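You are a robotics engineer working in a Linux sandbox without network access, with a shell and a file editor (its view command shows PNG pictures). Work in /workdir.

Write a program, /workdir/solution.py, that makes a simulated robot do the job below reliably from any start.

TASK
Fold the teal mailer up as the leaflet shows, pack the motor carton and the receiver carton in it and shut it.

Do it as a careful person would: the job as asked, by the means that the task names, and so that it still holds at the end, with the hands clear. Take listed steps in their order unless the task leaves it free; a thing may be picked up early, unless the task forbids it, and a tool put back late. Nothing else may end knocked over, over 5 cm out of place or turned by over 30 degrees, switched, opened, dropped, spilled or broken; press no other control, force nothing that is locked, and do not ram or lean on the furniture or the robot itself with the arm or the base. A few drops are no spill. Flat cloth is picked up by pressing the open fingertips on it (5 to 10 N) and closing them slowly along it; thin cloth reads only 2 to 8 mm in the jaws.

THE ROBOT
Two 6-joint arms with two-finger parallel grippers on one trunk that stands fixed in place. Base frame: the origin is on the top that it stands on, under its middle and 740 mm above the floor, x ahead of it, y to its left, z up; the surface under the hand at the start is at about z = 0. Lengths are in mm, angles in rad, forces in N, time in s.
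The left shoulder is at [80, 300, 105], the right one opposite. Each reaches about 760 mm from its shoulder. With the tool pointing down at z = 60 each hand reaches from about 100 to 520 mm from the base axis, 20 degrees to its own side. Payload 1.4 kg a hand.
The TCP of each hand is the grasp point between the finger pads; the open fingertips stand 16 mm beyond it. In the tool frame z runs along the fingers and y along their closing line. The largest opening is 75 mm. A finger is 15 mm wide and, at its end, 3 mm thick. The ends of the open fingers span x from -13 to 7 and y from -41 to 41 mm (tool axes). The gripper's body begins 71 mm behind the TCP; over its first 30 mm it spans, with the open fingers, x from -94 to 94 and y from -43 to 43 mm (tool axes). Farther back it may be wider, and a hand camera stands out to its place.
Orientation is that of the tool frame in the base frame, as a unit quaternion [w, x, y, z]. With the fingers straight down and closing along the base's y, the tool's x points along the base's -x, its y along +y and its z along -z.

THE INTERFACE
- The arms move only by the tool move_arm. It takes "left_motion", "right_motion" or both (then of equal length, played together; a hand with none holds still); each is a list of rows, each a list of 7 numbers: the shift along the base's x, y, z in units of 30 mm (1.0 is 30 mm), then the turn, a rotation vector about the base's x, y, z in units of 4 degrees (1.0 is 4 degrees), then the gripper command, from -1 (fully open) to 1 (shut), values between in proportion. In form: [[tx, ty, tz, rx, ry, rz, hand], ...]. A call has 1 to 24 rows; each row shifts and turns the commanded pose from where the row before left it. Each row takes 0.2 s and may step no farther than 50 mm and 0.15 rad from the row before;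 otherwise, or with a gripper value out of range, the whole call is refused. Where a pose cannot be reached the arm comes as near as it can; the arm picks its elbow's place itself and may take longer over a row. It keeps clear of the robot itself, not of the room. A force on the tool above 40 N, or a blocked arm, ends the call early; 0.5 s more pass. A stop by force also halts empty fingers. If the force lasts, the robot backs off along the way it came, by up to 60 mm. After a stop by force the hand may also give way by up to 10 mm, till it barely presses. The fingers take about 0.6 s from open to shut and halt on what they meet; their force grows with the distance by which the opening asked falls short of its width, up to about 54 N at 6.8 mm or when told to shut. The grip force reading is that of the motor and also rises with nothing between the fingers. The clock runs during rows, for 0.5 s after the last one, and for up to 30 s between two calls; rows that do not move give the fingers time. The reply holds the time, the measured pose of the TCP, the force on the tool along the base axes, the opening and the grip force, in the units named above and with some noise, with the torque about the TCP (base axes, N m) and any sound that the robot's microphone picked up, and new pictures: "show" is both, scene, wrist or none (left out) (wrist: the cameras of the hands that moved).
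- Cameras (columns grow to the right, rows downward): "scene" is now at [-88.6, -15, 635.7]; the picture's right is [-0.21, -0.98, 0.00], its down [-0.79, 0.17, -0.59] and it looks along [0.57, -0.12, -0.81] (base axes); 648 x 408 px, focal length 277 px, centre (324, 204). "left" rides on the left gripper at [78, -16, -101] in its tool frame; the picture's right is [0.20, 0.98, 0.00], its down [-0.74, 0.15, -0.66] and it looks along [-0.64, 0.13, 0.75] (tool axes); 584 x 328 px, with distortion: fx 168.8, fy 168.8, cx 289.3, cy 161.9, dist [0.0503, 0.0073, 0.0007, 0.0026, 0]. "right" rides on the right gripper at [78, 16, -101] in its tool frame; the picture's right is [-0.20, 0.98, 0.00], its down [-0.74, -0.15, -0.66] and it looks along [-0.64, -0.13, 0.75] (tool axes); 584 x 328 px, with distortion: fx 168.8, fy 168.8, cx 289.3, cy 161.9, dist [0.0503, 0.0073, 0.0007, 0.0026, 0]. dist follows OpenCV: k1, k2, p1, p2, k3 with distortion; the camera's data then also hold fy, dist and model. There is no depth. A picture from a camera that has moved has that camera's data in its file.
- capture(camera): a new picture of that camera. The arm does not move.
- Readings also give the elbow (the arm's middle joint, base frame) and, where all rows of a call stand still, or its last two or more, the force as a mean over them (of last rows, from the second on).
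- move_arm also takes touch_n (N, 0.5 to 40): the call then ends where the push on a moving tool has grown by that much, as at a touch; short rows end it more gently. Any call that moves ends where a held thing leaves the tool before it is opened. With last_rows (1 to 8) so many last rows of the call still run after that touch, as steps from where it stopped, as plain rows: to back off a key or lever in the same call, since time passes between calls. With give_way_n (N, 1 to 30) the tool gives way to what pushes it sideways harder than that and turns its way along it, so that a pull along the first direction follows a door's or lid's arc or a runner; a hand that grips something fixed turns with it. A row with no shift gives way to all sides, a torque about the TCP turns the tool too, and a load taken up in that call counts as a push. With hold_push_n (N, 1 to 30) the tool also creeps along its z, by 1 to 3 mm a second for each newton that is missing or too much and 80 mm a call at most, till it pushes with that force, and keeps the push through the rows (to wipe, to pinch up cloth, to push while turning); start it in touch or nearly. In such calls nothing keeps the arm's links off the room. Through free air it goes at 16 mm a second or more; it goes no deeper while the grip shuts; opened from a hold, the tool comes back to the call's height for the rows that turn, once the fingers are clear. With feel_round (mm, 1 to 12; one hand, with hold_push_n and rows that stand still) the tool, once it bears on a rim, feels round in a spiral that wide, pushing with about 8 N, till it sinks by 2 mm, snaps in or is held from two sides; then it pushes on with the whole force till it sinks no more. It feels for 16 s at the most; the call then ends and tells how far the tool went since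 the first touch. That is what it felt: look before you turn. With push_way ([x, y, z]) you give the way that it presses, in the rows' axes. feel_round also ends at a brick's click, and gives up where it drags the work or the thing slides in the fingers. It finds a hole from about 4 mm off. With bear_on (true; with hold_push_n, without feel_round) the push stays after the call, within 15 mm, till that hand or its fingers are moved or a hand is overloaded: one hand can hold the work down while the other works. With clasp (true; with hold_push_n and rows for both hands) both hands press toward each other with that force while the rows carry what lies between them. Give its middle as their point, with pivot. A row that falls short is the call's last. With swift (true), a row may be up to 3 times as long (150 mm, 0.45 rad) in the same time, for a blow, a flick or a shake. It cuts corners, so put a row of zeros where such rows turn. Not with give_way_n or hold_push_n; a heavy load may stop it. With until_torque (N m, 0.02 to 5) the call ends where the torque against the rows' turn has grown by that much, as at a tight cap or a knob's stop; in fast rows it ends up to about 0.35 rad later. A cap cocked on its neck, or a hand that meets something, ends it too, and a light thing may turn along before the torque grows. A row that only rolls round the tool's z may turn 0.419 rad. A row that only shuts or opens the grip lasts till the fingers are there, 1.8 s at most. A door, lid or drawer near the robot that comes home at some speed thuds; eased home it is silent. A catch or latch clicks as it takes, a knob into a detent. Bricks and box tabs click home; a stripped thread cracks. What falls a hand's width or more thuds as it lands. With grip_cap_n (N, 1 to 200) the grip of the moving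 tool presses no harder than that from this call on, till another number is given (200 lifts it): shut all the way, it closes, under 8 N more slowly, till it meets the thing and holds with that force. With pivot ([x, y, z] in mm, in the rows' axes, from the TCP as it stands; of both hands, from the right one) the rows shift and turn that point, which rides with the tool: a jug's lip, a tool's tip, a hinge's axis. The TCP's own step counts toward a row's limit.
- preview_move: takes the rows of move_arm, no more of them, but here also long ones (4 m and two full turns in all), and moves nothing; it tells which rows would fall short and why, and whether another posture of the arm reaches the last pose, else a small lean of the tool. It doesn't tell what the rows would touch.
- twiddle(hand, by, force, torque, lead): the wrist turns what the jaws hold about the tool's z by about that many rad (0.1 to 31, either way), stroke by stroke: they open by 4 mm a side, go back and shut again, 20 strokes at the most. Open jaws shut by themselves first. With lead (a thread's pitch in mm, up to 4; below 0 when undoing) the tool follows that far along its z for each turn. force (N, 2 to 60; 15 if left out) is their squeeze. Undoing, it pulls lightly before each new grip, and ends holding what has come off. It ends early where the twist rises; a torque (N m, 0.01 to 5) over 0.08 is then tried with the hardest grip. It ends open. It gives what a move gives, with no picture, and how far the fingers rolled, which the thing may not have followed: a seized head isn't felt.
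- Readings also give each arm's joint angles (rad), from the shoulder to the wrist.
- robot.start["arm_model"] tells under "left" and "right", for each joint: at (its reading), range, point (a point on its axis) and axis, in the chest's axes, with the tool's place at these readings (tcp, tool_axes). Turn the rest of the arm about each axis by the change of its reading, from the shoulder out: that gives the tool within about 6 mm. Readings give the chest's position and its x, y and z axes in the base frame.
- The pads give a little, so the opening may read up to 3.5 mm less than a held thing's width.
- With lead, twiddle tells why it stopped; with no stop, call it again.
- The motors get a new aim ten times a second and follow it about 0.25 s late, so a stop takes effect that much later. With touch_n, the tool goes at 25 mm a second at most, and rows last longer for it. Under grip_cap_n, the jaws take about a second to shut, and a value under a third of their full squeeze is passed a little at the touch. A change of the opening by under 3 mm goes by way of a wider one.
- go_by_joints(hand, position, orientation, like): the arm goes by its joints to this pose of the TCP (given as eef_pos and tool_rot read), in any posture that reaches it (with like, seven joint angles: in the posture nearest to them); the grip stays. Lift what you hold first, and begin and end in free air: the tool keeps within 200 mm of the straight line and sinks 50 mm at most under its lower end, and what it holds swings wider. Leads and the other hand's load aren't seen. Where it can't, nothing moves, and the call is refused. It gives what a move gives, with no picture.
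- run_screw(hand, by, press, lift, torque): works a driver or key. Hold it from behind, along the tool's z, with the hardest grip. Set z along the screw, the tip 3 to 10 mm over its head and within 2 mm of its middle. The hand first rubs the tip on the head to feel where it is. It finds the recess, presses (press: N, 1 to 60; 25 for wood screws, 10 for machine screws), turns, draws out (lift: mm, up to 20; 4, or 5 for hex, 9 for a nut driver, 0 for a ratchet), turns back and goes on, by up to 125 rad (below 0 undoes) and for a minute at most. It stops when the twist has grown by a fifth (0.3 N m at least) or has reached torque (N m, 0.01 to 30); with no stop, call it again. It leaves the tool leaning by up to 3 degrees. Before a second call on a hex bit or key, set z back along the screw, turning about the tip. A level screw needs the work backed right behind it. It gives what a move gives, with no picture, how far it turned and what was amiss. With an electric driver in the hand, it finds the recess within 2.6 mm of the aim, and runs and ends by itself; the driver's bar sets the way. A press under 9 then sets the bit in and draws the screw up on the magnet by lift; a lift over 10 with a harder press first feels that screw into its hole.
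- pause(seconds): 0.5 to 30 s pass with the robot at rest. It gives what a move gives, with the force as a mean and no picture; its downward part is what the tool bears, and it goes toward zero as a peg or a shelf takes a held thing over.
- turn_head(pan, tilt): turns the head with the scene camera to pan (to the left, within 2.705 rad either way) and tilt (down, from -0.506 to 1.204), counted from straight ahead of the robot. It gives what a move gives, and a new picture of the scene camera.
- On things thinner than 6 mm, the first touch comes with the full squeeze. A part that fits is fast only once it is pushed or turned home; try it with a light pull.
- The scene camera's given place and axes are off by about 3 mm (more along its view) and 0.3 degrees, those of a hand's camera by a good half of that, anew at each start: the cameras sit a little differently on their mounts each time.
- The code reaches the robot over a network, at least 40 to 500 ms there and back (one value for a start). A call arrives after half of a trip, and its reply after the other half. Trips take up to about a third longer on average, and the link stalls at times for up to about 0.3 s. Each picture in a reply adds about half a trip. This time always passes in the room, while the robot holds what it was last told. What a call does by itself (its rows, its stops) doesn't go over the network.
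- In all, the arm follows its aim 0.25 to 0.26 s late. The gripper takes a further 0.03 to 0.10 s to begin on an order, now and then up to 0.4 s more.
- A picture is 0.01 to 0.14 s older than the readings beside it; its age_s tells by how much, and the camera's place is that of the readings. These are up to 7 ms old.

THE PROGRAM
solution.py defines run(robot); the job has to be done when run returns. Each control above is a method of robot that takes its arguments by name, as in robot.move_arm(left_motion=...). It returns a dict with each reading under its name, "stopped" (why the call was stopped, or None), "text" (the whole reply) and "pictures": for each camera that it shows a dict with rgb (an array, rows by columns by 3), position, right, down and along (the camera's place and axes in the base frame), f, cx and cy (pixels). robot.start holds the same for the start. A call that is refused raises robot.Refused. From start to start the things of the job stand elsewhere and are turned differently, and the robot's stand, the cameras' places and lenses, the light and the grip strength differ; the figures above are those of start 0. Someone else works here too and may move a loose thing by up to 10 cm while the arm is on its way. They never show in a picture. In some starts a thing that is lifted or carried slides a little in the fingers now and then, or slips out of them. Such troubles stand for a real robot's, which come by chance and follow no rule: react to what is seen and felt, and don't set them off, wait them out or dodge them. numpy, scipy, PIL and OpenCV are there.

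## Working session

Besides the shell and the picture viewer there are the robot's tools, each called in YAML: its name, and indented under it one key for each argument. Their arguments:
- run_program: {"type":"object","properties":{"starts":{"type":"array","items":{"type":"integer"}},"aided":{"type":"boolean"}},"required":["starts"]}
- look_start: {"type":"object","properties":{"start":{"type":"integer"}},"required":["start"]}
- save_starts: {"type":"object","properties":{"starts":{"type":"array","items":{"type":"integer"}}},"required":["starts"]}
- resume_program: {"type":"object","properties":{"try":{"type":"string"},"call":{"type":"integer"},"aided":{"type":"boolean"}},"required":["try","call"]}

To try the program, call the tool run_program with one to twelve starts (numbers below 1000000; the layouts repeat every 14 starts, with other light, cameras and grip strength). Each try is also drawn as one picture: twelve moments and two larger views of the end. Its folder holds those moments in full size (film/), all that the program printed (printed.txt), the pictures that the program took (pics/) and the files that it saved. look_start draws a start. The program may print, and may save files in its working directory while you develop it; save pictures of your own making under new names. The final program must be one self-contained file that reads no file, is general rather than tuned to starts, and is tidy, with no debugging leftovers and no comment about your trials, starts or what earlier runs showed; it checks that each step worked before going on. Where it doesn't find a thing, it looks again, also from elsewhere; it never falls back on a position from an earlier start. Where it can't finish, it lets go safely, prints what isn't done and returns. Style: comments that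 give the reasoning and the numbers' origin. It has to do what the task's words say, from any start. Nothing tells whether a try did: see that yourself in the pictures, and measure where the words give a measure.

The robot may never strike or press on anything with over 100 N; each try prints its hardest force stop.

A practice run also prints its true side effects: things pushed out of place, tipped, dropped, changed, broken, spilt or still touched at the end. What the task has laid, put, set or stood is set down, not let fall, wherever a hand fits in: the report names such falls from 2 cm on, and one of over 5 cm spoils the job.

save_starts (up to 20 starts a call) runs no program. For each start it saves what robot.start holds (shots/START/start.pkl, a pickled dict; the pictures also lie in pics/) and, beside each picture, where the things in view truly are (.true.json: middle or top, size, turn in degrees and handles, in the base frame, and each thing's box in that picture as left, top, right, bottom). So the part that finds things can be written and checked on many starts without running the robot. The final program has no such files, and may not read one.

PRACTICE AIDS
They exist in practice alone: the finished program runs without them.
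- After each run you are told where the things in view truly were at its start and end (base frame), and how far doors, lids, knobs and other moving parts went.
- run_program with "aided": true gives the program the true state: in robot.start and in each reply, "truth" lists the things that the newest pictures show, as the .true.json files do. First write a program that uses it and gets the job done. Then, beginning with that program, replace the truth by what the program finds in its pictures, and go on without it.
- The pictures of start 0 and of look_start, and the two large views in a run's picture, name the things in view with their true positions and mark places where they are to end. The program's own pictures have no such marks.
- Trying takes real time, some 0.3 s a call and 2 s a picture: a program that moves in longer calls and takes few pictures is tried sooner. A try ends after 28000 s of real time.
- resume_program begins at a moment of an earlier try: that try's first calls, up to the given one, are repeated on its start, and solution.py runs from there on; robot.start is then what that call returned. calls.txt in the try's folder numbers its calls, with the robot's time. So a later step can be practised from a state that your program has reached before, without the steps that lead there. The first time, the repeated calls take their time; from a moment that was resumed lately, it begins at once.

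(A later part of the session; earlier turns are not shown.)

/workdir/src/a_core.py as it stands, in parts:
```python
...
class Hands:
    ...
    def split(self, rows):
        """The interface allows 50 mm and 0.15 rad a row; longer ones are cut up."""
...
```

```bash
cd /workdir; cat dev/kit.py; cat > tmp/mm.py <<'E'
import sys,cv2,numpy as np
def crop(p,box=None,s=1):
    im=cv2.imread(p)
    if box: im=im[box[1]:box[3],box[0]:box[2]]
    im=cv2.resize(im,None,fx=s,fy=s,interpolation=cv2.INTER_CUBIC)
    cv2.putText(im,p.split('/')[-1][:-4],(3,14),0,0.5,(0,255,255),1); return im
def sheet(ims,cols,out):
    h=max(i.shape[0] for i in ims); w=max(i.shape[1] for i in ims)
    rows=-(-len(ims)//cols); S=np.zeros((rows*h,cols*w,3),np.uint8)
    for k,i in enumerate(ims): S[k//cols*h:k//cols*h+i.shape[0],k%cols*w:k%cols*w+i.shape[1]]=i
    cv2.imwrite(out,S)
E
cd tmp; python3 -c "
from mm import *
d='../runs/080_start2006/pics/'
sheet([crop(d+'%d_scene.png'%n,(270,70,390,200),3) for n in (280,305,322,329,337,341,348,355,365,381,397,413)],4,'a.png')"
```

```text
import inspect, pickle, time, os, traceback, builtins
np.set_printoptions(precision=1,suppress=True,linewidth=200)
LOG=[None]; VERB=[1]; CK={}
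def log(*a):
    if LOG[0] is None: LOG[0]=open('log.txt','w')
    builtins.print(*a,file=LOG[0],flush=True)
def print(*a): builtins.print(*a); log('PRINT',*a)
def short(n):
    n=n[12:]
    for a,b in(('inner wall','inner'),('outer wall','outer'),('wall top','top'),('lid wing','wing'),('tuck flap','tuck'),(' wall','')): n=n.replace(a,b)
    return n
class Spy:
    def __init__(s,robot): s.r=robot; s.start=robot.start; s.Refused=robot.Refused; s.n=0; s.truth={}; s.t0=time.time(); s.all=dict(robot.start); s.note(robot.start)
    def note(s,r):
        for t in r.get('truth',[]): s.truth[t['name']]=dict(t,n=s.n)
    def __getattr__(s,k):
        f=getattr(s.r,k)
        def g(**a):
            r=f(**a); s.n+=1; s.note(r); s.t=r.get('t',s.t); s.all={**s.all,**r}
            ex=[l for l in r['text'].split('\n') if l and not any(k in l.split(':')[0] for k in('left_','right_','chest','head pan','allow a turn','pictures','taken','truth','so far')) and not l.startswith('t:')]
            if ex: log(f'  #{s.n} TEXT',[l[:260] for l in ex])
            if r.get('pictures'): pickle.dump(dict(r={k:v for k,v in s.all.items() if k!='arm_model'},truth=s.truth,n=s.n),open(f'look{s.n:03d}.pkl','wb'),protocol=4)
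            return r
        return g
    def place(s):
        m=s.truth.get('teal mailer'); return np.array([*m['centre'][:2],wrap(m['yaw']+90)]) if m else np.zeros(3)
    def angles(s,back=0): return {short(n):t['now'] for n,t in sorted(s.truth.items()) if 'now' in t and n.startswith('teal') and t['n']>=s.n-back}
def force(self, h):
    """The force that the fingertips exert, from how far the joints lag behind their command."""
    arm, q = self.arm[h], self.fine_joints(h)
    lag = self.model[h].solve(*self.command[h], q)[0] - q - self.heading[h] * FRICTION_LAG
    doubt = STIFFNESS * FRICTION_LAG
    return np.linalg.lstsq(arm.levers(q) / doubt[:, None], STIFFNESS * lag / doubt, rcond=None)[0]
Hands.force=force
def after(cls,name,fn):
    old=getattr(cls,name)
    def new(s,*a,**k):
        r=old(s,*a,**k); fn(s,r,*a,**k); return r
    setattr(cls,name,new)
def before(cls,name,fn):
    old=getattr(cls,name)
    def new(s,*a,**k):
        fn(s,*a,**k); return old(s,*a,**k)
    setattr(cls,name,new)
def unreach(s,r,p,R,q,margin=None):
    if margin and r[1]>6 and JOB[0] and getattr(s,'un',None)!=JOB[0].hands.robot.n:
        s.un=JOB[0].hands.robot.n; log('  UNREACH',p,round(r[1],1),np.round(r[0],2).tolist())
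after(Arm,'solve',unreach)
def elbow(s,rows,options):
    if 'left' in rows[0]:
        a=s.arm['left']; q=s.joints('left'); ey=0
        for r in rows[::2]:
            g=r['left'][1]; q=a.solve(g.tip-TIP*g.R[:,2],g.R,q)[0]; ey=max(ey,a.chain(q)[2][2][1])
        if ey>350: log('  ELBOW',round(ey))
before(Hands,'send',elbow)
def went(s,r,moves,*a,**k):
    if VERB[0]>1:
        for h in moves:
            f=Frame(JOB[0].eyes.place(),h); t=s.tip(h)
            log(f" #{s.robot.n} t{s.reading['t']:.0f}",h[0],f.local(t),'err',f.axes.T@(t-s.goal[h].tip),'F',(f.axes.T@s.force(h)).round(),'w',s.width(h))
after(Hands,'go',went)
PEEK=set()
def peek(s,r,moves,*a,**k):
    f=[f for f in inspect.stack()[2:5] if f.function not in('new','go')][0]
    if f.function in PEEK and k.get('rest'):
        R=s.robot; R.capture(camera='scene'); A=R.angles(); old=s.__dict__.setdefault('old',{}); ch={n:a for n,a in A.items() if abs(a-old.get(n,0))>3}; old.update(ch); h=list(moves)[-1]; F=Frame(R.place()+JOB[0].eyes.state['d0'],h)
        log(f"   peek#{R.n} {f.function}:{f.lineno}",R.place(),R.truth['teal mailer']['tilt'],h[0],F.local(s.tip(h)).round(),'F',(F.axes.T@s.force(h)).round(),'w',s.width(h),' '.join(f'{sh(n)}={a:.0f}' for n,a in ch.items())+cartons(R))
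after(Hands,'go',peek)
FINE=set()
def fine(old):
    def go(s,moves,step=35,rest=0,**k):
        f=inspect.stack()[1]
        if f.function in FINE and len(moves)==1:
            (h,w),=moves.items(); w=w if isinstance(w,list) else [w]; R=s.robot
            for i in range(0,len(w),2):
                old(s,{h:w[i:i+2]},step,0,**k); R.capture(camera='scene'); A=R.angles(); o=s.__dict__.setdefault('old',{}); ch={n:a for n,a in A.items() if abs(a-o.get(n,0))>2}; o.update(ch); F=Frame(R.place()+JOB[0].eyes.state['d0'],h)
                log(f"   fine#{R.n} {f.function}:{f.lineno}",R.place(),h[0],F.local(s.tip(h)).round(),'goal',F.local(s.goal[h].tip).round(),'w',s.width(h),' '.join(f'{sh(n)}={a:.0f}' for n,a in ch.items()))
        else: old(s,moves,step=step,rest=rest,**k)
    return go
Hands.go=fine(Hands.go)
HELP=[False]
def sh(n): return n.replace('left ','L').replace('right ','R').replace('front ear','fe').replace('back ear','be')
def told(s,r,*a,**k):
    R=s.hands.robot; A=R.angles(len(a)); old=s.__dict__.setdefault('old',{}); d=s.place()-R.place(); d[2]=wrap(d[2]); d=d-s.state.get('d0',0)
    ch={n:a for n,a in A.items() if n in s.state and (abs(a-old.get(n,(0,0))[0])>3 or abs(s[n]-a-old.get(n,(0,0))[1])>3)}; old.update({n:(a,s[n]-a) for n,a in ch.items()})
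    fr=[f.function for f in inspect.stack()[2:6] if f.function not in('look','new','<lambda>')][0]
    log(f"#{R.n} t{R.t:.0f} {fr}",R.place().round(),'err',d,'tilt',R.truth.get('teal mailer',{}).get('tilt'),' '.join(f"{sh(n)}={a:.0f}({s[n]-a:+.0f})" for n,a in ch.items())+cartons(R))
    s.__dict__.setdefault('hist',{})[R.n]=(s.__dict__.get('prior'),dict(s.state),set(s.locked),len(a)+1,fr); pickle.dump((s.hands.robot.start['arm_model'],s.hist),open('states.pkl','wb'))
    if 'd0' in s.state and A:
        bad={n:a for n,a in A.items() if n in s.state and n not in s.locked and abs(s[n]-a)>(20 if n.split()[-1] in('ear','top','inner') else 10 if n.split()[-1] in('wing','tuck','outer') else 6)}
        if np.hypot(*d[:2])>4 or abs(d[2])>3: bad.update(zip(('x','y','yaw'),R.place()+s.state['d0']))
        if bad: log('   OVERRIDE' if HELP[0] else '   WRONG',*map(sh,bad)); HELP[0] and s.state.update(bad)
def prior(s,*a): s.prior=dict(s.state)
before(Eyes,'look',prior)
after(Eyes,'find_blank',told)
after(Eyes,'look',told)
def cal(s,r,views):
    told(s,r); d=s.place()-s.hands.robot.place(); d[2]=0; s.state['d0']=d; log('CAL',r,*[arm_errors(s.state,h) for h in HANDS],*[np.array([s[c,k] for k in range(6)]) for c in('scene',)+HANDS])
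after(Eyes,'calibrate',cal)
def cart(s,r,name,*a):
    R=s.hands.robot; t=R.truth.get(name+' carton')
    log(f'#{R.n} t{R.t:.0f} CARTON',name,t and (t['centre'],t['yaw'],t['tilt']),a[-1], None if r is None or not t else np.array([r['x']-t['centre'][0],r['y']-t['centre'][1],wrap(2*(r['yaw']-t['yaw']))/2]))
after(Eyes,'find_carton',cart); after(Eyes,'check_carton',cart)
JOB=[None]
def keep(s,what,*a,**k):
    H=s.hands; R=H.robot; log(f'== #{R.n} t{H.reading["t"]:.0f} real {time.time()-R.t0:.0f}',what)
    g=lambda w:(w.tip,w.R,w.width,w.force)
    CK.setdefault(R.n,pickle.dumps(dict(command=H.command,heading=H.heading,goal={h:g(w) for h,w in H.goal.items()},truth=R.truth,
        reading={k:v for k,v in H.reading.items() if k!='pictures'},state=s.eyes.state,locked=s.eyes.locked,job={k:v for k,v in s.__dict__.items() if k not in('hands','eyes','holding')},holding=s.holding and (s.holding[0],(*s.holding[1].origin[:2],s.holding[1].yaw),s.holding[2]))))
    pickle.dump(CK,open('ck.pkl','wb'))
before(Worker,'until',keep)
def locate(robot):
    import glob
    for p in sorted(glob.glob('/workdir/runs/*/ck.pkl'))[::-1]:
        try: K=pickle.load(open(p,'rb'))
        except Exception: continue
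        for n,c in K.items():
            r=pickle.loads(c)['reading']
            if abs(r['t']-robot.start['t'])<1.5 and all(np.abs(np.array(r[k])-robot.start[k]).max()<1 for k in('left_eef_pos','right_eef_pos') if k in robot.start) and n>3 and p.split('/')[-2].split('_')[1] in STARTS.get(round(robot.start['t']),p): return p.split('/')[-2],n
STARTS={}
def begin(robot,cls,resume=None):
    R=Spy(robot); R.t=0
    if resume is None and robot.start.get('t',0)>1: resume=locate(robot); log('RESUME',resume,sorted(robot.start))
    if resume:
        CK.update({n:c for n,c in pickle.load(open(f'/workdir/runs/{resume[0]}/ck.pkl','rb')).items() if n<=resume[1]}); c=pickle.loads(CK[resume[1]])
        for k,v in c['reading'].items(): robot.start.setdefault(k,v)
        robot.start['arm_model']=c['reading']['arm_model']
    J=JOB[0]=cls(R); H=J.hands
    if resume:
        R.n=resume[1]; R.truth=c['truth']; H.command=c['command']; H.heading=c['heading']; H.goal={h:Way(*w) for h,w in c['goal'].items()}; J.eyes.state=c['state']; J.eyes.locked=c['locked']; J.__dict__.update(c['job']); k=c['holding']; J.holding=k and (k[0],Frame(k[1],k[0]),k[2])
        for h in HANDS: H.arm[h]=H.model[h].corrected(arm_errors(c['state'],h))
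    return J
def guarded(f):
    try: f()
    except Exception: log(traceback.format_exc()); builtins.print(traceback.format_exc()[-300:])
    log('END real',round(time.time()-JOB[0].hands.robot.t0))
def steps(J,first=0,last=5):
    def f():
        for step in (J.wake,J.clear_bench,J.fold_tray,J.pack_all,J.close_lid)[first:last]: step()
        builtins.print('DONE')
    guarded(f)
def cartons(R):
    p=R.place(); F=Frame(p,'left'); out=''
    for n in CARTONS:
        t=R.truth.get(n+' carton')
        if t and np.hypot(*(np.array(t['centre'][:2])-p[:2]))<80: u,v,z=F.local(np.array(t['centre'])); out+=f" {n[0].upper()}({u:.0f},{v:.0f},{z:.0f},{wrap(2*(t['yaw']-p[2]))/2:.0f})"
    return out
```

View /workdir/tmp/a.png

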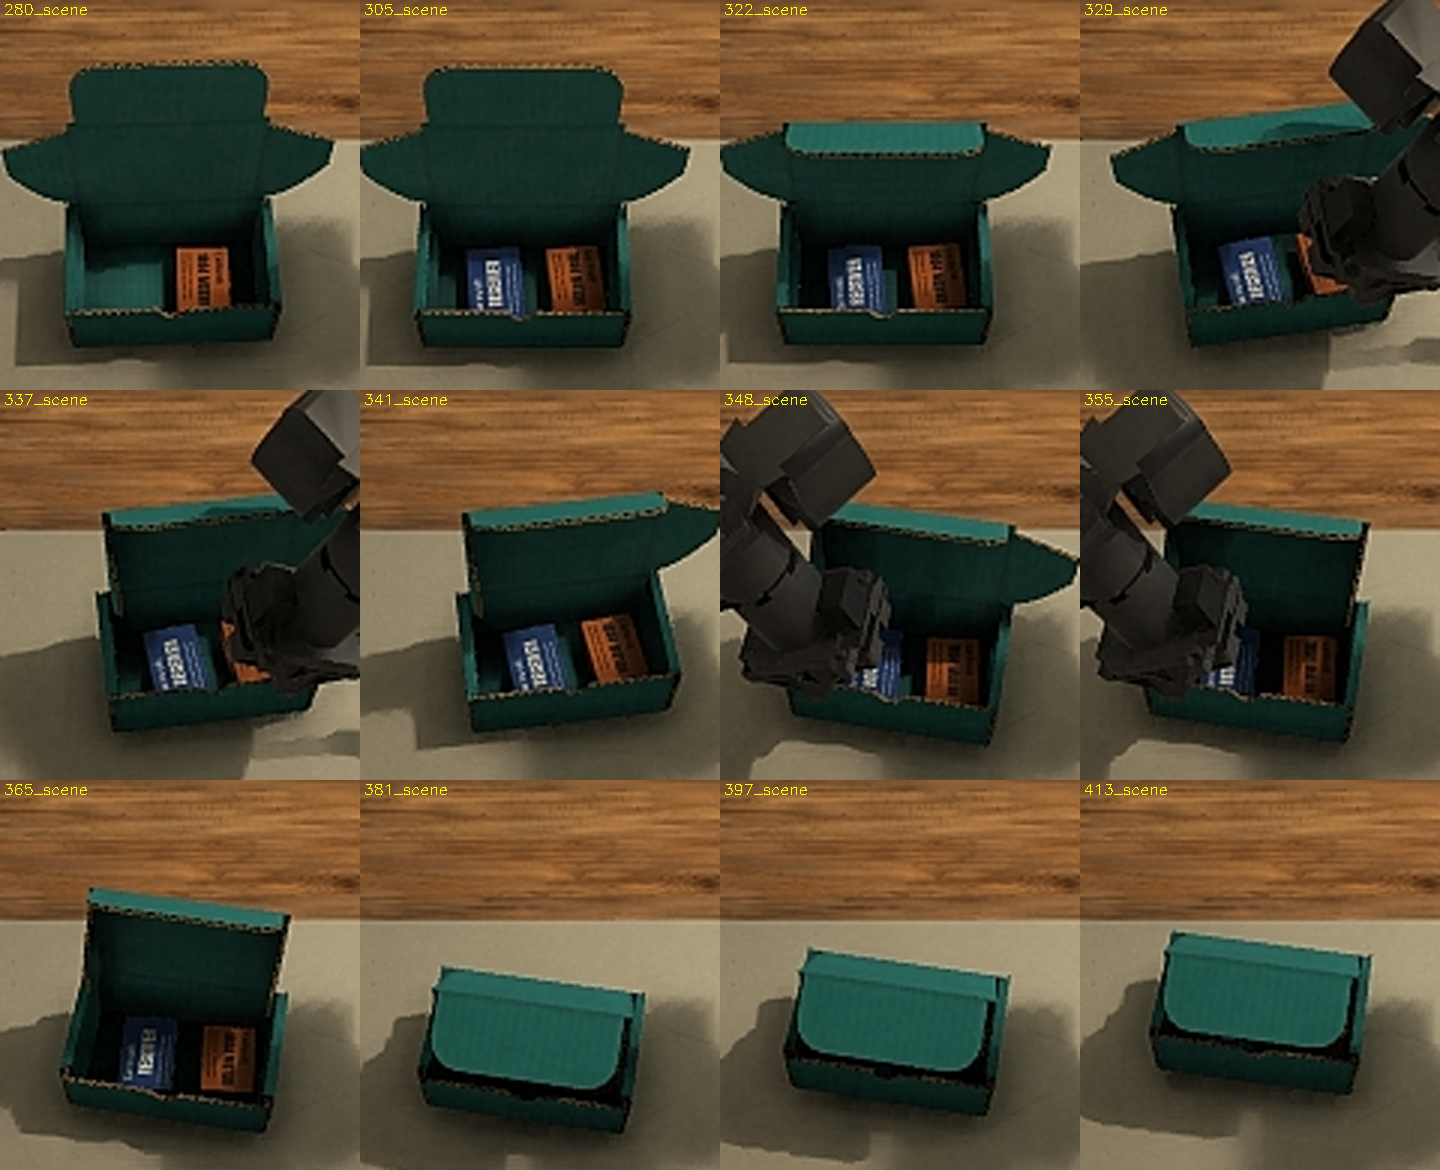

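```bash
cd /workdir; ls -d runs/07[3-9]* | tr '\n' ' '; echo; for d in runs/073_* runs/078_* runs/079_*; do [ -f $d/log.txt ] || continue; echo "$d: $(grep -E ' M\(' $d/log.txt | sed -E 's/^ *(peek)?#([0-9]+) (t[0-9]+ )?([a-z_]+).* M\(([-0-9]+),([-0-9]+),([-0-9]+),([-0-9]+)\)( R\(([-0-9]+),([-0-9]+),([-0-9]+),([-0-9]+)\))?.*/\4:\6,\11/' | sed -E 's/,[a-z_]*1$//' | awk -F: '{split($2,a,","); if(NR==1||(a[1]-p)^2>3){printf "%s:%s ",$1,a[1]; p=a[1]}}')"; done
```

```text
runs/073_start114 runs/073_start115 runs/073_start116 runs/073_start117 runs/073_start118 runs/073_start119 runs/073_start120 runs/073_start121 runs/073_start122 runs/073_start123 runs/073_start124 runs/073_start125 runs/074_start124 runs/075_start119 runs/076_start119 runs/077_start119 runs/078_start124 runs/079_start124 
runs/073_start114: pack:-28 pack:-35 wing:-37 
runs/073_start115: pack:-27 pack:-38 
runs/073_start116: pack:-25 pack:-34 look_round:-39 shut:-41 
runs/073_start117: pack:-27 pack:-35 
runs/073_start118: pack:-27 pack:-37 shut:-39 shut:-41 
runs/073_start119: pack:-28 pack:-37 lean_front:-39 
runs/073_start120: pack:-27 pack:-34 carry:-46 
runs/073_start121: pack:-28 pack:-37 shut:-39 
runs/073_start122: pack:-24 pack:-35 
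runs/073_start123: pack:-29 pack:-43 
runs/073_start124: 
runs/073_start125: pack:-26 pack:-36 
runs/078_start124: 
runs/079_start124: 
```

```bash
cd /workdir; cat src/c_eyes.py; cat dev/lg.sh
```

```text
# The cartons' sizes: length, width, height.
CARTONS = {"motor": Carton("motor", (62, 44, 20)), "receiver": Carton("receiver", (70, 46, 17))}
# How far the cameras' mounts (mm, degrees) and the arms (see Arm.corrected) may be off: standard
# deviations after the robot's description, with most of the hand's error put down to the wrist.
ERRORS = {("scene", k): sd for k, sd in enumerate([3, 3, 7, 0.3, 0.3, 0.3])}
ERRORS.update({(h, k): sd for h in HANDS for k, sd in enumerate([1.7, 1.7, 2, 0.17, 0.17, 0.17])})
ERRORS.update({(h, "arm", k): sd for h in HANDS for k, sd in enumerate([0.6, 0.5, 0.8, 2.5, 2.5, 3, 2, 4, 2, 0.4, 1])})
# The angles that each kind of crease can rest at, in the order of how much of the blank it turns.
TRAVEL = {"back": (-12, 100), "lid": (-10, 10), "outer": (-3, 110), "front": (-5, 95), "tuck": (-20, 80),
          "wing": (-20, 105), "top": (-5, 100), "inner": (-5, 100), "ear": (-45, 120)}


class Eyes:
    """Keeps track of the mailer and finds the cartons."""

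    def __init__(self, hands):
        self.hands, self.mailer = hands, Mailer()
        self.state = dict.fromkeys(["x", "y", "yaw", *self.mailer.panels, *ERRORS], 0.0)
        self.travel = {name: span for kind, span in TRAVEL.items() for name in self.mailer.panels if name.endswith(kind)}
        self.locked = set()     # creases that can no longer turn

    def __getitem__(self, name):
        return self.state[name]

    def place(self):
        return np.array([self["x"], self["y"], wrap(self["yaw"])])

    def capture(self, camera, plan=False):
        reply = self.hands.take(self.hands.robot.capture(camera=camera))
        return View(camera, reply["pictures"][camera], self.hands, plan)

    def find_blank(self):
        """Looks for the flat blank all over the bench. Gives the view, or None."""
        view, state = self.capture("scene"), {**self.state, "x": 220, "y": -40}
        view.prepare(self.mailer, state, margin=12)
        state = search(view, self.mailer, state, range(0, 360, 6), 240)
        state, fits = polish([view], self.mailer, state, dict(x=50, y=50, yaw=20), (8, 5, 3, 3))
        if fits[0] < 90:        # 450 mm of outline, about a third of the whole
            return None
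        self.state = state
        return view

    def calibrate(self, views):
        """Fits all errors to pictures of the flat blank. Tells whether both arms' pictures fit."""
        for view in views:
            view.prepare(self.mailer, self.state)
        prior = {**self.state, **dict.fromkeys(ERRORS, 0.0)}
        state, fits = polish(views, self.mailer, self.state, {"x": 15, "y": 15, "yaw": 1.5, **ERRORS},
                             (30, 20, 14, 10, 6, 4, 3, 3), prior)
        # Six postures with 200 mm of outline each are enough to tell an arm's offsets apart.
        if min(sum(n > 40 for n, view in zip(fits, views) if view.name == h) for h in HANDS) < 6:
            return False
        self.state = state
        for h in HANDS:
            self.hands.correct(h, arm_errors(state, h))
        return True

    def look(self, *hands):
        """Brings the mailer's state up to date from the scene camera and these hands' cameras."""
        self.follow([self.capture(camera) for camera in ("scene", *hands)])

    def follow(self, views):
        """Searches first as far as someone may have moved the mailer, then finely. An angle keeps
        its value unless another one explains clearly more (200 mm2 a picture) of what is seen."""
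        state, mailer = self.state, self.mailer
        creases = {name: span for name, span in self.travel.items() if name not in self.locked}
        for view in views:
            view.prepare(mailer, state)
        for turns, reach in ((range(-32, 33, 4), 130), (range(-4, 5, 2), 16)):
            state = search(views[0], mailer, state, turns, reach)
            state = polish(views[:1], mailer, state, dict(x=5, y=5, yaw=3), (4, 3))[0]
            for name, span in creases.items():
                changed, gain = scan(views, mailer, state, [{}] + [{name: a} for a in range(*span, 5)])
                if gain > 200 * len(views):
                    state = changed
        state, fits = polish(views, mailer, state, {"x": 5, "y": 5, "yaw": 3, **dict.fromkeys(creases, 4)}, (6, 4, 3, 3))
        if sum(fits) < 35:
            raise Setback("the mailer is not in sight")
        self.state = {**state, **{name: np.clip(state[name], *span) for name, span in creases.items()}}

    def find_carton(self, name, camera):
        """The carton's state from a new picture, or None."""
        carton, view = CARTONS[name], self.capture(camera, plan=True)
        state = {**self.state, "z": 0}
        view.prepare(carton, state)
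        # The floor's wood has the motor carton's colour; rows that show much of it are off the bench.
        floor = np.flatnonzero(view.coloured.sum(1) > 90)
        view.coloured[:floor.max(initial=-3) + 3] = 0
        _, _, stats, middles = cv2.connectedComponentsWithStats(view.coloured)
        centre, axes = view.pose
        # A carton's top covers some 750 pixels of the plan; about half of it has to be in sight.
        best = 0.45 * carton.size[0] * carton.size[1], None
        for area, middle in zip(stats[:, cv2.CC_STAT_AREA], middles):
            if 150 < area < 2000:
                ray = axes @ np.r_[(middle - view.middle) / view.f, 1]
                x, y, _ = centre + ray * (carton.size[2] / 2 - centre[2]) / ray[2]
                found = search(view, carton, {**state, "x": x, "y": y}, range(0, 180, 12), 20)
                found, fits = polish([view], carton, found, dict(x=10, y=10, yaw=15), (3, 2, 2))
                merit = view.agreement(carton, carton.corners(found))
                if merit > best[0] and fits[0] >= 18:
                    best = merit, found
        return best[1]

    def check_carton(self, name, state, h):
        """The carton's state as the hand's camera sees it, or None if it is not about there."""
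        carton, view = CARTONS[name], self.capture(h)
        view.prepare(carton, state)
        found, fits = polish([view], carton, state, dict(x=8, y=8, yaw=8), (14, 8, 4, 3))
        return found if fits[0] >= 16 and view.agreement(carton, carton.corners(found)) > 500 else None

    def shows_inside(self, name, camera):
        """Whether a fifth of the carton or more is seen through the tray's opening."""
        view = self.capture(camera, plan=True)
        view.prepare(CARTONS[name], self.state)
        rim = np.array([Frame(self.place(), "left").point((u, v, 61)) for u, v in ((47, 75), (-47, 75), (-47, -75), (47, -75))])
        opening = cv2.fillConvexPoly(0 * view.coloured, view.pixels((rim - view.pose[0]) @ view.pose[1]).astype(np.int32), 1)
        return (opening & view.coloured).sum() > 150
#!/bin/bash
# lg.sh run start from-pattern [max]
sed -n "/$3/,\$p" /workdir/runs/$1_start$2/log.txt | grep -v '^  File\|^    [a-z~^]\|Traceback\|^ *[~^]\+$' | cut -c1-${W:-190} | head -${4:-60}
```

```bash
cd /workdir; cat src/a_core.py
```

```text
"""Folds the teal mailer as its leaflet shows, packs both cartons in it and shuts it.

The order is the leaflet's: front and back walls, ears, outer walls, inner walls into their slots;
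then the cartons; then tuck flap, wings and lid. Three things shape the program:

- The joints are soft and their readings are off by degrees, while the card is 3 mm thick. So the
  arms are first calibrated on pictures of the flat blank, and every command allows for the give.
- A crease springs back and the mailer weighs next to nothing. So each panel is bent far past its
  final angle while a second finger or the other hand takes the reaction.
- A model of the blank with all its creases is fitted to the pictures after every step. A step
  counts as done only when the pictures (or the click of the tabs) say so; otherwise it is repeated.

Lengths are in mm, forces in N and angles in degrees, except where rad is stated. Sizes of things
are measured in rectified pictures, and the creases' moments by the force that bends them. Hand
postures are chosen with the arm model, for the most room to the joints' limits and the robot.
"""
import copy
import re

import cv2
import numpy as np
from scipy.ndimage import map_coordinates
from scipy.spatial.distance import cdist
from scipy.spatial.transform import Rotation

HANDS = ("left", "right")
OTHER = {"left": "right", "right": "left"}
SIGN = {"left": 1, "right": -1}
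UP = np.array([0.0, 0.0, 1.0])


class GiveUp(Exception):
    """A step could not be completed."""


class Setback(GiveUp):
    """One attempt at a step went wrong."""


# --------------------------------------------------------------------------- geometry

def unit(v):
    v = np.asarray(v, float)
    return v / np.linalg.norm(v)


def turn(v):
    """Rotation matrix of a rotation vector (rad)."""
    x, y, z = v
    a = np.sqrt(x * x + y * y + z * z)
    K = np.array([[0, -z, y], [z, 0, -x], [-y, x, 0]], float)
    if a < 1e-9:
        return np.eye(3) + K
    return np.eye(3) + np.sin(a) / a * K + (1 - np.cos(a)) / a ** 2 * K @ K


def turn_deg(axis, angle):
    return turn(np.asarray(axis, float) * np.radians(angle))


def turn_between(A, B):
    """Rotation vector that takes the axes A to the axes B."""
    return Rotation.from_matrix(B @ A.T).as_rotvec()


def shift_between(a, b):
    """Shift and turn from one pose (place, axes) to another."""
    return np.r_[b[0] - a[0], turn_between(a[1], b[1])]


def orthonormal(M):
    U, _, V = np.linalg.svd(M)
    return U @ V


def sind(a):
    return np.sin(np.radians(a))


def cosd(a):
    return np.cos(np.radians(a))


def wrap(a):
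    return (a + 180) % 360 - 180


def attitude(cam, roll=0, pitch=0):
    """Tool axes for a hand that points down.

    cam is the bearing of the hand's camera side (the tool's x, the straight side of the fingers).
    pitch leans the hand's top toward that side; roll then leans it toward the bearing cam - 90.
    The closing line stays in the upright plane square to cam.
    """
    down = np.diag([1.0, -1.0, -1.0])
    return turn_deg(UP, cam) @ turn_deg([1, 0, 0], roll) @ turn_deg([0, 1, 0], pitch) @ down


class Way:
    """A way point: the place midway between the fingertips, the tool's axes, the opening, and the
    force that the tips are to press with. What is None stays as it was."""

    def __init__(self, tip=None, R=None, width=None, force=None):
        self.tip = None if tip is None else np.asarray(tip, float)
        self.R = R
        self.width = width
        self.force = None if force is None else np.asarray(force, float)

    def after(self, last):
        pick = lambda a, b: b if a is None else a
        return Way(pick(self.tip, last.tip), pick(self.R, last.R),
                   pick(self.width, last.width), pick(self.force, last.force))


# --------------------------------------------------------------------------- arms

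TIP = 16.0                      # fingertips beyond the TCP
OPEN = 75.0
JOINTS = [0, 1, 3, 4, 5, 6]     # the third of the seven readings is a dummy
# Joint stiffness (N m/rad) and the lag that friction causes (rad), both from the difference
# between commanded and measured joint angles under known loads and in free motion.
STIFFNESS = np.array([80.0, 80.0, 80.0, 10.0, 10.0, 10.0])
FRICTION_LAG = np.radians([0.25, 0.6, 0.65, 0.65, 0.5, 0.3])


class Arm:
    """One arm's kinematics, in terms of its joint readings."""

    def __init__(self, model, chest):
        self.at = np.array(model["at"])[JOINTS]
        self.limits = np.array(model["range"])[JOINTS]
        self.points = np.array(model["point"])[JOINTS] + chest
        self.axes = np.array([unit(a) for a in np.array(model["axis"])[JOINTS]])
        self.tcp = np.array(model["tcp"]) + chest
        self.R = orthonormal(np.array(model["tool_axes"]).T)
        self.usual = self.solve(np.array([280, 220 * np.sign(self.points[0, 1]), 50]), attitude(180), self.at)[0]
        self.usual_place = self.pose(self.usual)[0]

    def corrected(self, errors):
        """The arm as it truly is. The errors are six joint offsets (degrees), how far the TCP is off
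        in a usual posture (mm), and the tilt of the whole arm about x and y (degrees)."""
        arm, tilt = copy.copy(self), turn(np.radians([*errors[9:], 0]))
        arm.at = self.at - np.radians(errors[:6])
        shift = self.usual_place + errors[6:9] - tilt @ arm.pose(self.usual)[0]
        arm.points, arm.tcp = self.points @ tilt.T + shift, tilt @ self.tcp + shift
        arm.axes, arm.R = self.axes @ tilt.T, tilt @ self.R
        return arm

    def chain(self, q):
        """TCP, tool axes, and each joint's point and axis at the joint angles q."""
        R, t = np.eye(3), np.zeros(3)
        points, axes = np.empty((6, 3)), np.empty((6, 3))
        for i in range(6):
            points[i], axes[i] = R @ self.points[i] + t, R @ self.axes[i]
            R = R @ turn(self.axes[i] * (q[i] - self.at[i]))
            t = points[i] - R @ self.points[i]
        return R @ self.tcp + t, R @ self.R, points, axes

    def pose(self, q):
        return self.chain(q)[:2]

    def solve(self, p, R, q, margin=None):
        """Joint angles for a TCP pose, starting from q, and the error left (mm; 150 mm a rad).
        With a margin the readings stay that far within their limits; where a limit is in the way,
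        the fingertips keep their place and the tool leans instead."""
        q = np.array(q, float)
        low, high = (-np.inf, np.inf) if margin is None else self.limits.T + [[margin], [-margin]]
        for _ in range(50):
            now, R_now, points, axes = self.chain(q)
            tip = now + TIP * R_now[:, 2]
            error = np.r_[p + TIP * R[:, 2] - tip, 150 * turn_between(R_now, R)]
            J = np.vstack([np.cross(axes, tip - points).T, 150 * axes.T])
            step = np.linalg.solve(J.T @ J + 25 * np.eye(6), J.T @ error)
            blocked = ((q <= low) & (step < 0)) | ((q >= high) & (step > 0))
            if blocked.any():
                weight = np.array([1, 1, 1, 0.15, 0.15, 0.15])
                J = J * weight[:, None] * ~blocked
                step = np.linalg.solve(J.T @ J + 25 * np.eye(6), J.T @ (error * weight))
            if np.abs(step).max() < 5e-5:
                break
            q = np.clip(q + step * min(1, 0.4 / np.abs(step).max()), low, high)
        return q, np.linalg.norm(error)

    def levers(self, q):
        """Joint torque (N m) for each newton at the fingertips: 6 x 3."""
        p, R, points, axes = self.chain(q)
        return np.cross(axes, p + TIP * R[:, 2] - points) / 1000


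class Hands:
    """Moves the fingertips along way points in true coordinates.

    The joints are soft, so each row's command is the wanted posture plus what friction and the
    wanted contact force will take away from it.
    """

    def __init__(self, robot):
        self.robot = robot
        self.reading = dict(robot.start)
        chest = np.array(self.reading["chest position"])
        self.model = {h: Arm(robot.start["arm_model"][h], chest) for h in HANDS}   # as the controller has it
        self.arm = dict(self.model)                                                # as calibrated
        self.command = {h: self.read_pose(h) for h in HANDS}
        self.clicks = 0
        self.heading = {h: np.zeros(6) for h in HANDS}      # each joint's last direction, -1 to 1
        self.goal = {h: Way(self.tip(h), self.pose(h)[1], OPEN, np.zeros(3)) for h in HANDS}

    def correct(self, h, errors):
        """Takes on a calibration; the hand stays where it is."""
        self.arm[h] = self.model[h].corrected(errors)
        self.goal[h] = Way(self.tip(h), self.pose(h)[1], self.goal[h].width, np.zeros(3))

    def joints(self, h):
        return np.array(self.reading[h + "_joint angles"])[JOINTS]

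    def read_pose(self, h):
        w, x, y, z = self.reading[h + "_tool_rot"]
        return np.array(self.reading[h + "_eef_pos"]), Rotation.from_quat([x, y, z, w]).as_matrix()

    def fine_joints(self, h):
        """The pose reading has more digits than the joint readings."""
        return self.model[h].solve(*self.read_pose(h), self.joints(h))[0]

    def pose(self, h):
        return self.arm[h].pose(self.fine_joints(h))

    def tip(self, h):
        p, R = self.pose(h)
        return p + TIP * R[:, 2]

    def width(self, h):
        return self.reading[h + "_width"]

    def take(self, reply):
        """Keeps a reply's readings and counts the clicks that it reports."""
        self.reading.update(reply)
        self.clicks += len(re.findall(r"heard:.*click", reply["text"]))
        return reply

    def arc_to(self, h, way, wide):
        """Way points that swing round the arm's first axis to `way`, at least so wide in the
        middle. The hand turns the way round that its last joint allows."""
        foot = self.arm[h].points[0] * [1, 1, 0]

        def polar(way):
            x, y, z = way.tip - foot
            bearing = np.degrees(np.arctan2(y, x))
            R = turn_deg(UP, -bearing) @ way.R
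            lean = unit(np.cross(R[:, 2], UP) + [1e-9, 0, 0]) * np.arccos(np.clip(-R[2, 2], -1, 1))
            back = -turn(-lean) @ R[:, 0]
            return np.array([bearing, np.hypot(x, y), z, np.degrees(np.arctan2(back[1], back[0])), *lean])

        first, last, ways = polar(self.goal[h]), polar(way), []
        for k in np.linspace(0, 1, 9)[1:-1]:
            bearing, radius, z, twist, *lean = first + k * (last - first)
            radius += max(0, wide - radius) * min(1, 1.5 * np.sin(np.pi * k))
            about = turn_deg(UP, bearing)
            ways.append(Way(foot + about @ [radius, 0, z], about @ turn(lean) @ attitude(180 + twist), way.width))
        return ways + [way]

    def line_to(self, h, way):
        """Way points on the straight line to `way`."""
        last = self.goal[h]
        return [Way(last.tip + k * (way.tip - last.tip), turn(k * turn_between(last.R, way.R)) @ last.R, way.width)
                for k in np.linspace(0, 1, 9)[1:]]

    def plan(self, h, ways, step):
        """Cuts the way into rows of at most `step` mm, 0.115 rad and 4 N. Each row is (commanded
        pose, goal, joint headings)."""
        arm, last, heading = self.arm[h], self.goal[h], self.heading[h]
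        q = arm.solve(last.tip - TIP * last.R[:, 2], last.R, self.joints(h), 0.02)[0]
        rows = []
        for way in ways:
            way = way.after(last)
            spin = turn_between(last.R, way.R)
            count = int(np.ceil(max(1e-6, np.linalg.norm(way.tip - last.tip) / step,
                                    np.linalg.norm(spin) / min(0.115, 0.012 * step),
                                    np.linalg.norm(way.force - last.force) / 4)))
            for k in np.arange(1, count + 1) / count:
                goal = Way(last.tip + k * (way.tip - last.tip), turn(k * spin) @ last.R, way.width,
                           last.force + k * (way.force - last.force))
                before = q
                q = arm.solve(goal.tip - TIP * goal.R[:, 2], goal.R, q, 0.02)[0]
                heading = np.clip(heading + (q - before) / np.radians(0.05), -1, 1)
                aim = q + heading * FRICTION_LAG + arm.levers(q) @ goal.force / STIFFNESS
                aim = np.clip(aim, arm.limits[:, 0] + 0.003, arm.limits[:, 1] - 0.003)
                rows.append((self.model[h].pose(aim), goal, heading))
            last = way
        return rows

    def go(self, moves, step=35, rest=0, **options):
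        """moves maps each hand to a way point or a list of them; step is mm a row (0.2 s)."""
        plans = {h: self.plan(h, w if isinstance(w, list) else [w], step) for h, w in moves.items()}
        rows = [{h: plan[min(i, len(plan) - 1)] for h, plan in plans.items()}
                for i in range(max(map(len, plans.values())) + rest)]
        idle = {h: (self.command[h], self.goal[h], self.heading[h]) for h in HANDS if h not in moves}
        while rows:
            # A stop takes the pressure off a hand that only holds; it is put back with the next rows.
            restored = {h: row for h, row in idle.items() if self.command[h] is not row[0]}
            rows = self.split([{**restored, **row} for row in rows])
            rows = rows[self.send(rows[:24], options):]

    def split(self, rows):
        """The interface allows 50 mm and 0.15 rad a row; longer ones are cut up."""
        short, last = [], dict(self.command)
        for row in rows:
            steps = {h: shift_between(last[h], row[h][0]) for h in row}
            parts = int(np.ceil(max(max(np.linalg.norm(s[:3]) / 49, np.linalg.norm(s[3:]) / 0.147, 1e-6)
                                    for s in steps.values())))
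            for k in np.arange(1, parts + 1) / parts:
                short.append({h: ((last[h][0] + k * s[:3], turn(k * s[3:]) @ last[h][1]), *row[h][1:])
                              for h, s in steps.items()})
            last.update({h: row[h][0] for h in row})
        return short

    def send(self, rows, options):
        """Plays the rows in one call and tells how many of them ran."""
        motion = {}
        for h in rows[0]:
            poses = [self.command[h]] + [row[h][0] for row in rows]
            steps = [shift_between(a, b) for a, b in zip(poses, poses[1:])]
            motion[h + "_motion"] = [[*map(float, s[:3] / 30), *map(float, np.degrees(s[3:]) / 4),
                                      float(1 - 2 * row[h][1].width / OPEN)] for s, row in zip(steps, rows)]
        reply = self.take(self.robot.move_arm(**motion, **options))
        stopped = re.search(r"stopped in row (\d+)", reply["text"])
        done = int(stopped.group(1)) if stopped else len(rows)
        for h in rows[0]:
            self.command[h], self.goal[h], self.heading[h] = rows[done - 1][h]
        if stopped or any("out of reach" in key for key in reply):
            # A stop sets the commanded poses of both hands to the measured ones.
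            self.command = {h: self.read_pose(h) for h in HANDS}
            # Card between open fingers counts as held, and losing touch with it as a slip, so the
            # rows go on. Whether a carton is still there is told by the opening.
            if "left the tool" in reply["text"]:
                return done - 1
            for h in HANDS:
                self.heading[h] = np.zeros(6)
                self.goal[h] = Way(self.tip(h), self.pose(h)[1], self.goal[h].width, np.zeros(3))
            raise Setback(reply["stopped"] or "a pose was out of reach")
        return done


class Frame:
    """The mailer's frame as one hand sees it: origin under the middle of the base, u toward the
    lid, v toward that hand's own side, z up. Both hands can so share one description of a move."""

    def __init__(self, place, hand):
        self.origin = np.array([place[0], place[1], 0.0])
        self.yaw, self.sign = place[2], SIGN[hand]
        self.axes = turn_deg(UP, self.yaw) @ np.diag([1.0, self.sign, 1.0])

    def point(self, p):
        return self.origin + self.axes @ np.asarray(p, float)

    def local(self, p):
        return self.axes.T @ (p - self.origin)

    def way(self, p, pose, width, force=(0, 0, 0), finger=None):
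        """pose is (cam, roll, pitch) or the tool's axes. With finger, p is the tip of the finger
        that lies toward that direction."""
        R = attitude(*pose) if len(np.shape(pose)) == 1 else pose
        R = self.axes @ R @ np.diag([1.0, self.sign, 1.0])
        tip = self.point(p)
        if finger is not None:
            tip = tip - np.sign(R[:, 1] @ self.axes @ finger) * width / 2 * R[:, 1]
        return Way(tip, R, width, self.axes @ np.asarray(force, float))
```

```bash
cd /workdir; for s in 2001 2002 2011; do echo "== $s"; cat runs/080_start$s/printed.txt; ls runs/080_start$s/pics/*.png | sed 's/.*\///;s/.png//' | awk -F_ '$1>170' | tr '\n' ' '; echo; done; head -c 1500 runs/080_start2001/calls.txt | head -5; grep -v 's \(move_arm\|capture\)$' runs/080_start200[12]/calls.txt; W=200 dev/lg.sh 073 121 'folding the right side' 25
```

```text
== 2001
folding the right side: stopped in row 4 (right hand): the force on the tool passed its limit at 40 N (the readings are from after the stop); the commanded pose is now the measured one
The mailer is folded, packed and shut.
172_scene 173_left 182_scene 183_left 187_scene 188_left 194_scene 195_left 200_scene 216_scene 217_left 220_scene 221_left 222_right 227_scene 228_right 233_scene 234_right 239_scene 264_scene 265_left 266_right 271_scene 272_right 275_scene 286_scene 287_right 289_scene 290_right 293_scene 294_left 295_right 296_scene 297_scene 299_right 310_scene 311_scene 314_right 319_scene 332_scene 333_left 334_right 335_scene 336_scene 337_scene 339_left 344_scene 357_scene 358_left 359_right 360_scene 374_scene 375_left 376_right 381_scene 382_left 389_scene 390_left 393_scene 394_left 395_right 400_scene 401_right 408_scene 409_right 418_scene 419_left 420_right 434_scene 435_left 436_right 
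== 2002
folding the right side: a pose was out of reach
The mailer is folded, packed and shut.
175_scene 176_left 180_scene 181_left 187_scene 188_left 193_scene 208_scene 209_left 212_scene 213_left 214_right 219_scene 220_right 225_scene 226_right 231_scene 270_scene 271_left 272_right 277_scene 278_right 281_scene 307_scene 308_right 310_scene 311_right 314_scene 315_left 316_right 317_scene 318_scene 320_scene 321_right 324_right 335_scene 336_scene 339_right 344_scene 357_scene 358_left 359_right 360_scene 361_scene 362_scene 364_left 369_scene 382_scene 383_left 384_right 385_scene 398_scene 399_left 400_right 405_scene 406_left 413_scene 414_left 417_scene 418_left 419_right 424_scene 425_right 431_scene 432_right 441_scene 442_left 443_right 457_scene 458_left 459_right 
== 2011
packing the receiver carton: the receiver carton has come down on something
The mailer is folded, packed and shut.
171_scene 172_left 173_right 178_scene 179_left 188_scene 189_left 193_scene 194_left 200_scene 201_left 206_scene 221_scene 222_left 225_scene 226_left 227_right 232_scene 233_right 238_scene 252_scene 253_right 255_scene 256_right 259_scene 260_left 261_right 262_scene 263_scene 265_right 276_scene 277_scene 280_right 285_scene 298_scene 299_left 300_right 301_scene 302_scene 303_scene 305_left 310_scene 318_scene 319_left 320_right 321_scene 335_scene 336_left 337_right 342_scene 343_left 350_scene 351_left 354_scene 355_left 356_right 361_scene 362_right 369_scene 370_right 379_scene 380_left 381_right 395_scene 396_left 397_right 
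1 3.9 s move_arm
2 5.3 s turn_head
3 5.6 s capture
4 8.3 s move_arm
5 10.9 s move_arm
runs/080_start2001/calls.txt:2 5.3 s turn_head
runs/080_start2002/calls.txt:2 5.1 s turn_head
== #180 t430 real 804 folding the right side
#185 t438 let_go [258. -46. -16.] err [-0.2  0.5  0.1] tilt 0 
#190 t451 carry [255. -19.  12.] err [-0.3 -0.1 -0.3] tilt 0 
#195 t463 side_wall [255. -15.  13.] err [-0.6 -0.5 -0.7] tilt 0 
PRINT folding the right side: the right outer wall has not come up
  ELBOW 374
  ELBOW 363
#208 t483 look_round [250.  -8.   9.] err [-1.1  0.2  0. ] tilt 0 Rbe=88(+7)
#213 t494 carry [254. -17.  12.] err [ 0.2 -0.6 -0.2] tilt 1 
#218 t506 side_wall [255. -17.  13.] err [-1.   0.4 -0.9] tilt 0 front=91(-2) Rfe=89(+1) Rinner=6(-7) Router=87(+3) Rtop=7(+2)
  #233 TEXT ['heard: click']
#237 t541 seat [255. -18.  13.] err [ 0.2 -0.7 -0.5] tilt 0 Rbe=89(+1) Rinner=99(-9) Rtop=81(+9)
== #237 t541 real 1040 moving the tray
#240 t546 carry [241. -17.   0.] err [-0.2  0.7  0.7] tilt 1 
#245 t553 let_go [239. -13.  -1.] err [ 0.3  0.5 -0.3] tilt 0 Rwing=0(+3)
== #245 t553 real 1067 packing the motor carton
#247 t553 CARTON motor ([221.0, -440.0, 10.0], -150.0, 0) scene [-1.9  2.9  0.6]
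#249 t559 CARTON motor ([221.0, -440.0, 10.0], -150.0, 0) right [-2.  -1.3  0.1]
#261 t582 CARTON motor ([243.0, -385.0, 10.0], 95.0, 0) scene [-1.7  2.5  0.9]
#264 t590 CARTON motor ([243.0, -385.0, 10.0], 95.0, 0) right [-1.8 -0.9  0.3]
#269 t600 pack [239. -13.  -1.] err [-0.7  1.  -0.6] tilt 0 
#284 t619 pack [237. -15.   1.] err [-0.8 -0.2  0.2] tilt 0  M(1,-28,13,-1)
== #285 t619 real 1153 packing the receiver carton
#287 t619 CARTON receiver ([251.0, 288.0, 9.0], 50.0, 0) scene [-0.4 -0.4 -0.8]
#289 t627 CARTON receiver ([251.0, 288.0, 9.0], 50.0, 0) left [-0.2  1.4 -0.3]
```

```bash
cd /workdir; sed -n 228,250p runs/080_start2001/calls.txt | tr '\n' ';'; echo; sed -n 222,262p runs/080_start2002/calls.txt | tr '\n' ';'; cd tmp; python3 -c "
from mm import *
R='../runs/080_start%d/pics/%s.png'
B=(230,50,450,210)
sheet([crop(R%(s,n),B,2) for s,n in ((2001,'233_scene'),(2001,'239_scene'),(2001,'264_scene'),(2002,'225_scene'),(2002,'231_scene'),(2002,'270_scene'),(2011,'310_scene'),(2011,'318_scene'),(2011,'379_scene'))],3,'a.png')"
```

```text
228 504.7 s move_arm;229 506.2 s move_arm;230 507.7 s move_arm;231 508.6 s move_arm;232 510.4 s move_arm;233 513.4 s move_arm;234 513.6 s capture;235 513.9 s capture;236 514.2 s capture;237 518.4 s move_arm;238 520.5 s move_arm;239 522.6 s move_arm;240 526.5 s move_arm;241 526.7 s capture;242 527.0 s capture;243 531.2 s move_arm;244 533.4 s move_arm;245 533.6 s capture;246 536.7 s move_arm;247 538.4 s move_arm;248 540.1 s move_arm;249 541.8 s move_arm;250 543.3 s move_arm;
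222 452.7 s move_arm;223 455.1 s move_arm;224 456.7 s move_arm;225 458.4 s move_arm;226 460.0 s move_arm;227 462.4 s move_arm;228 463.8 s move_arm;229 465.6 s move_arm;230 466.7 s move_arm;231 467.6 s move_arm;232 469.0 s move_arm;233 469.8 s move_arm;234 471.8 s move_arm;235 474.0 s move_arm;236 475.3 s move_arm;237 476.7 s move_arm;238 477.9 s move_arm;239 479.2 s move_arm;240 481.5 s move_arm;241 481.5 s capture;242 481.6 s capture;243 481.7 s capture;244 485.8 s move_arm;245 487.8 s move_arm;246 489.6 s move_arm;247 492.1 s move_arm;248 492.2 s capture;249 492.3 s capture;250 496.4 s move_arm;251 498.3 s move_arm;252 498.4 s capture;253 500.9 s move_arm;254 503.0 s move_arm;255 505.4 s move_arm;256 506.9 s move_arm;257 508.5 s move_arm;258 509.9 s move_arm;259 511.6 s move_arm;260 514.0 s move_arm;261 515.2 s move_arm;262 516.5 s move_arm;
```

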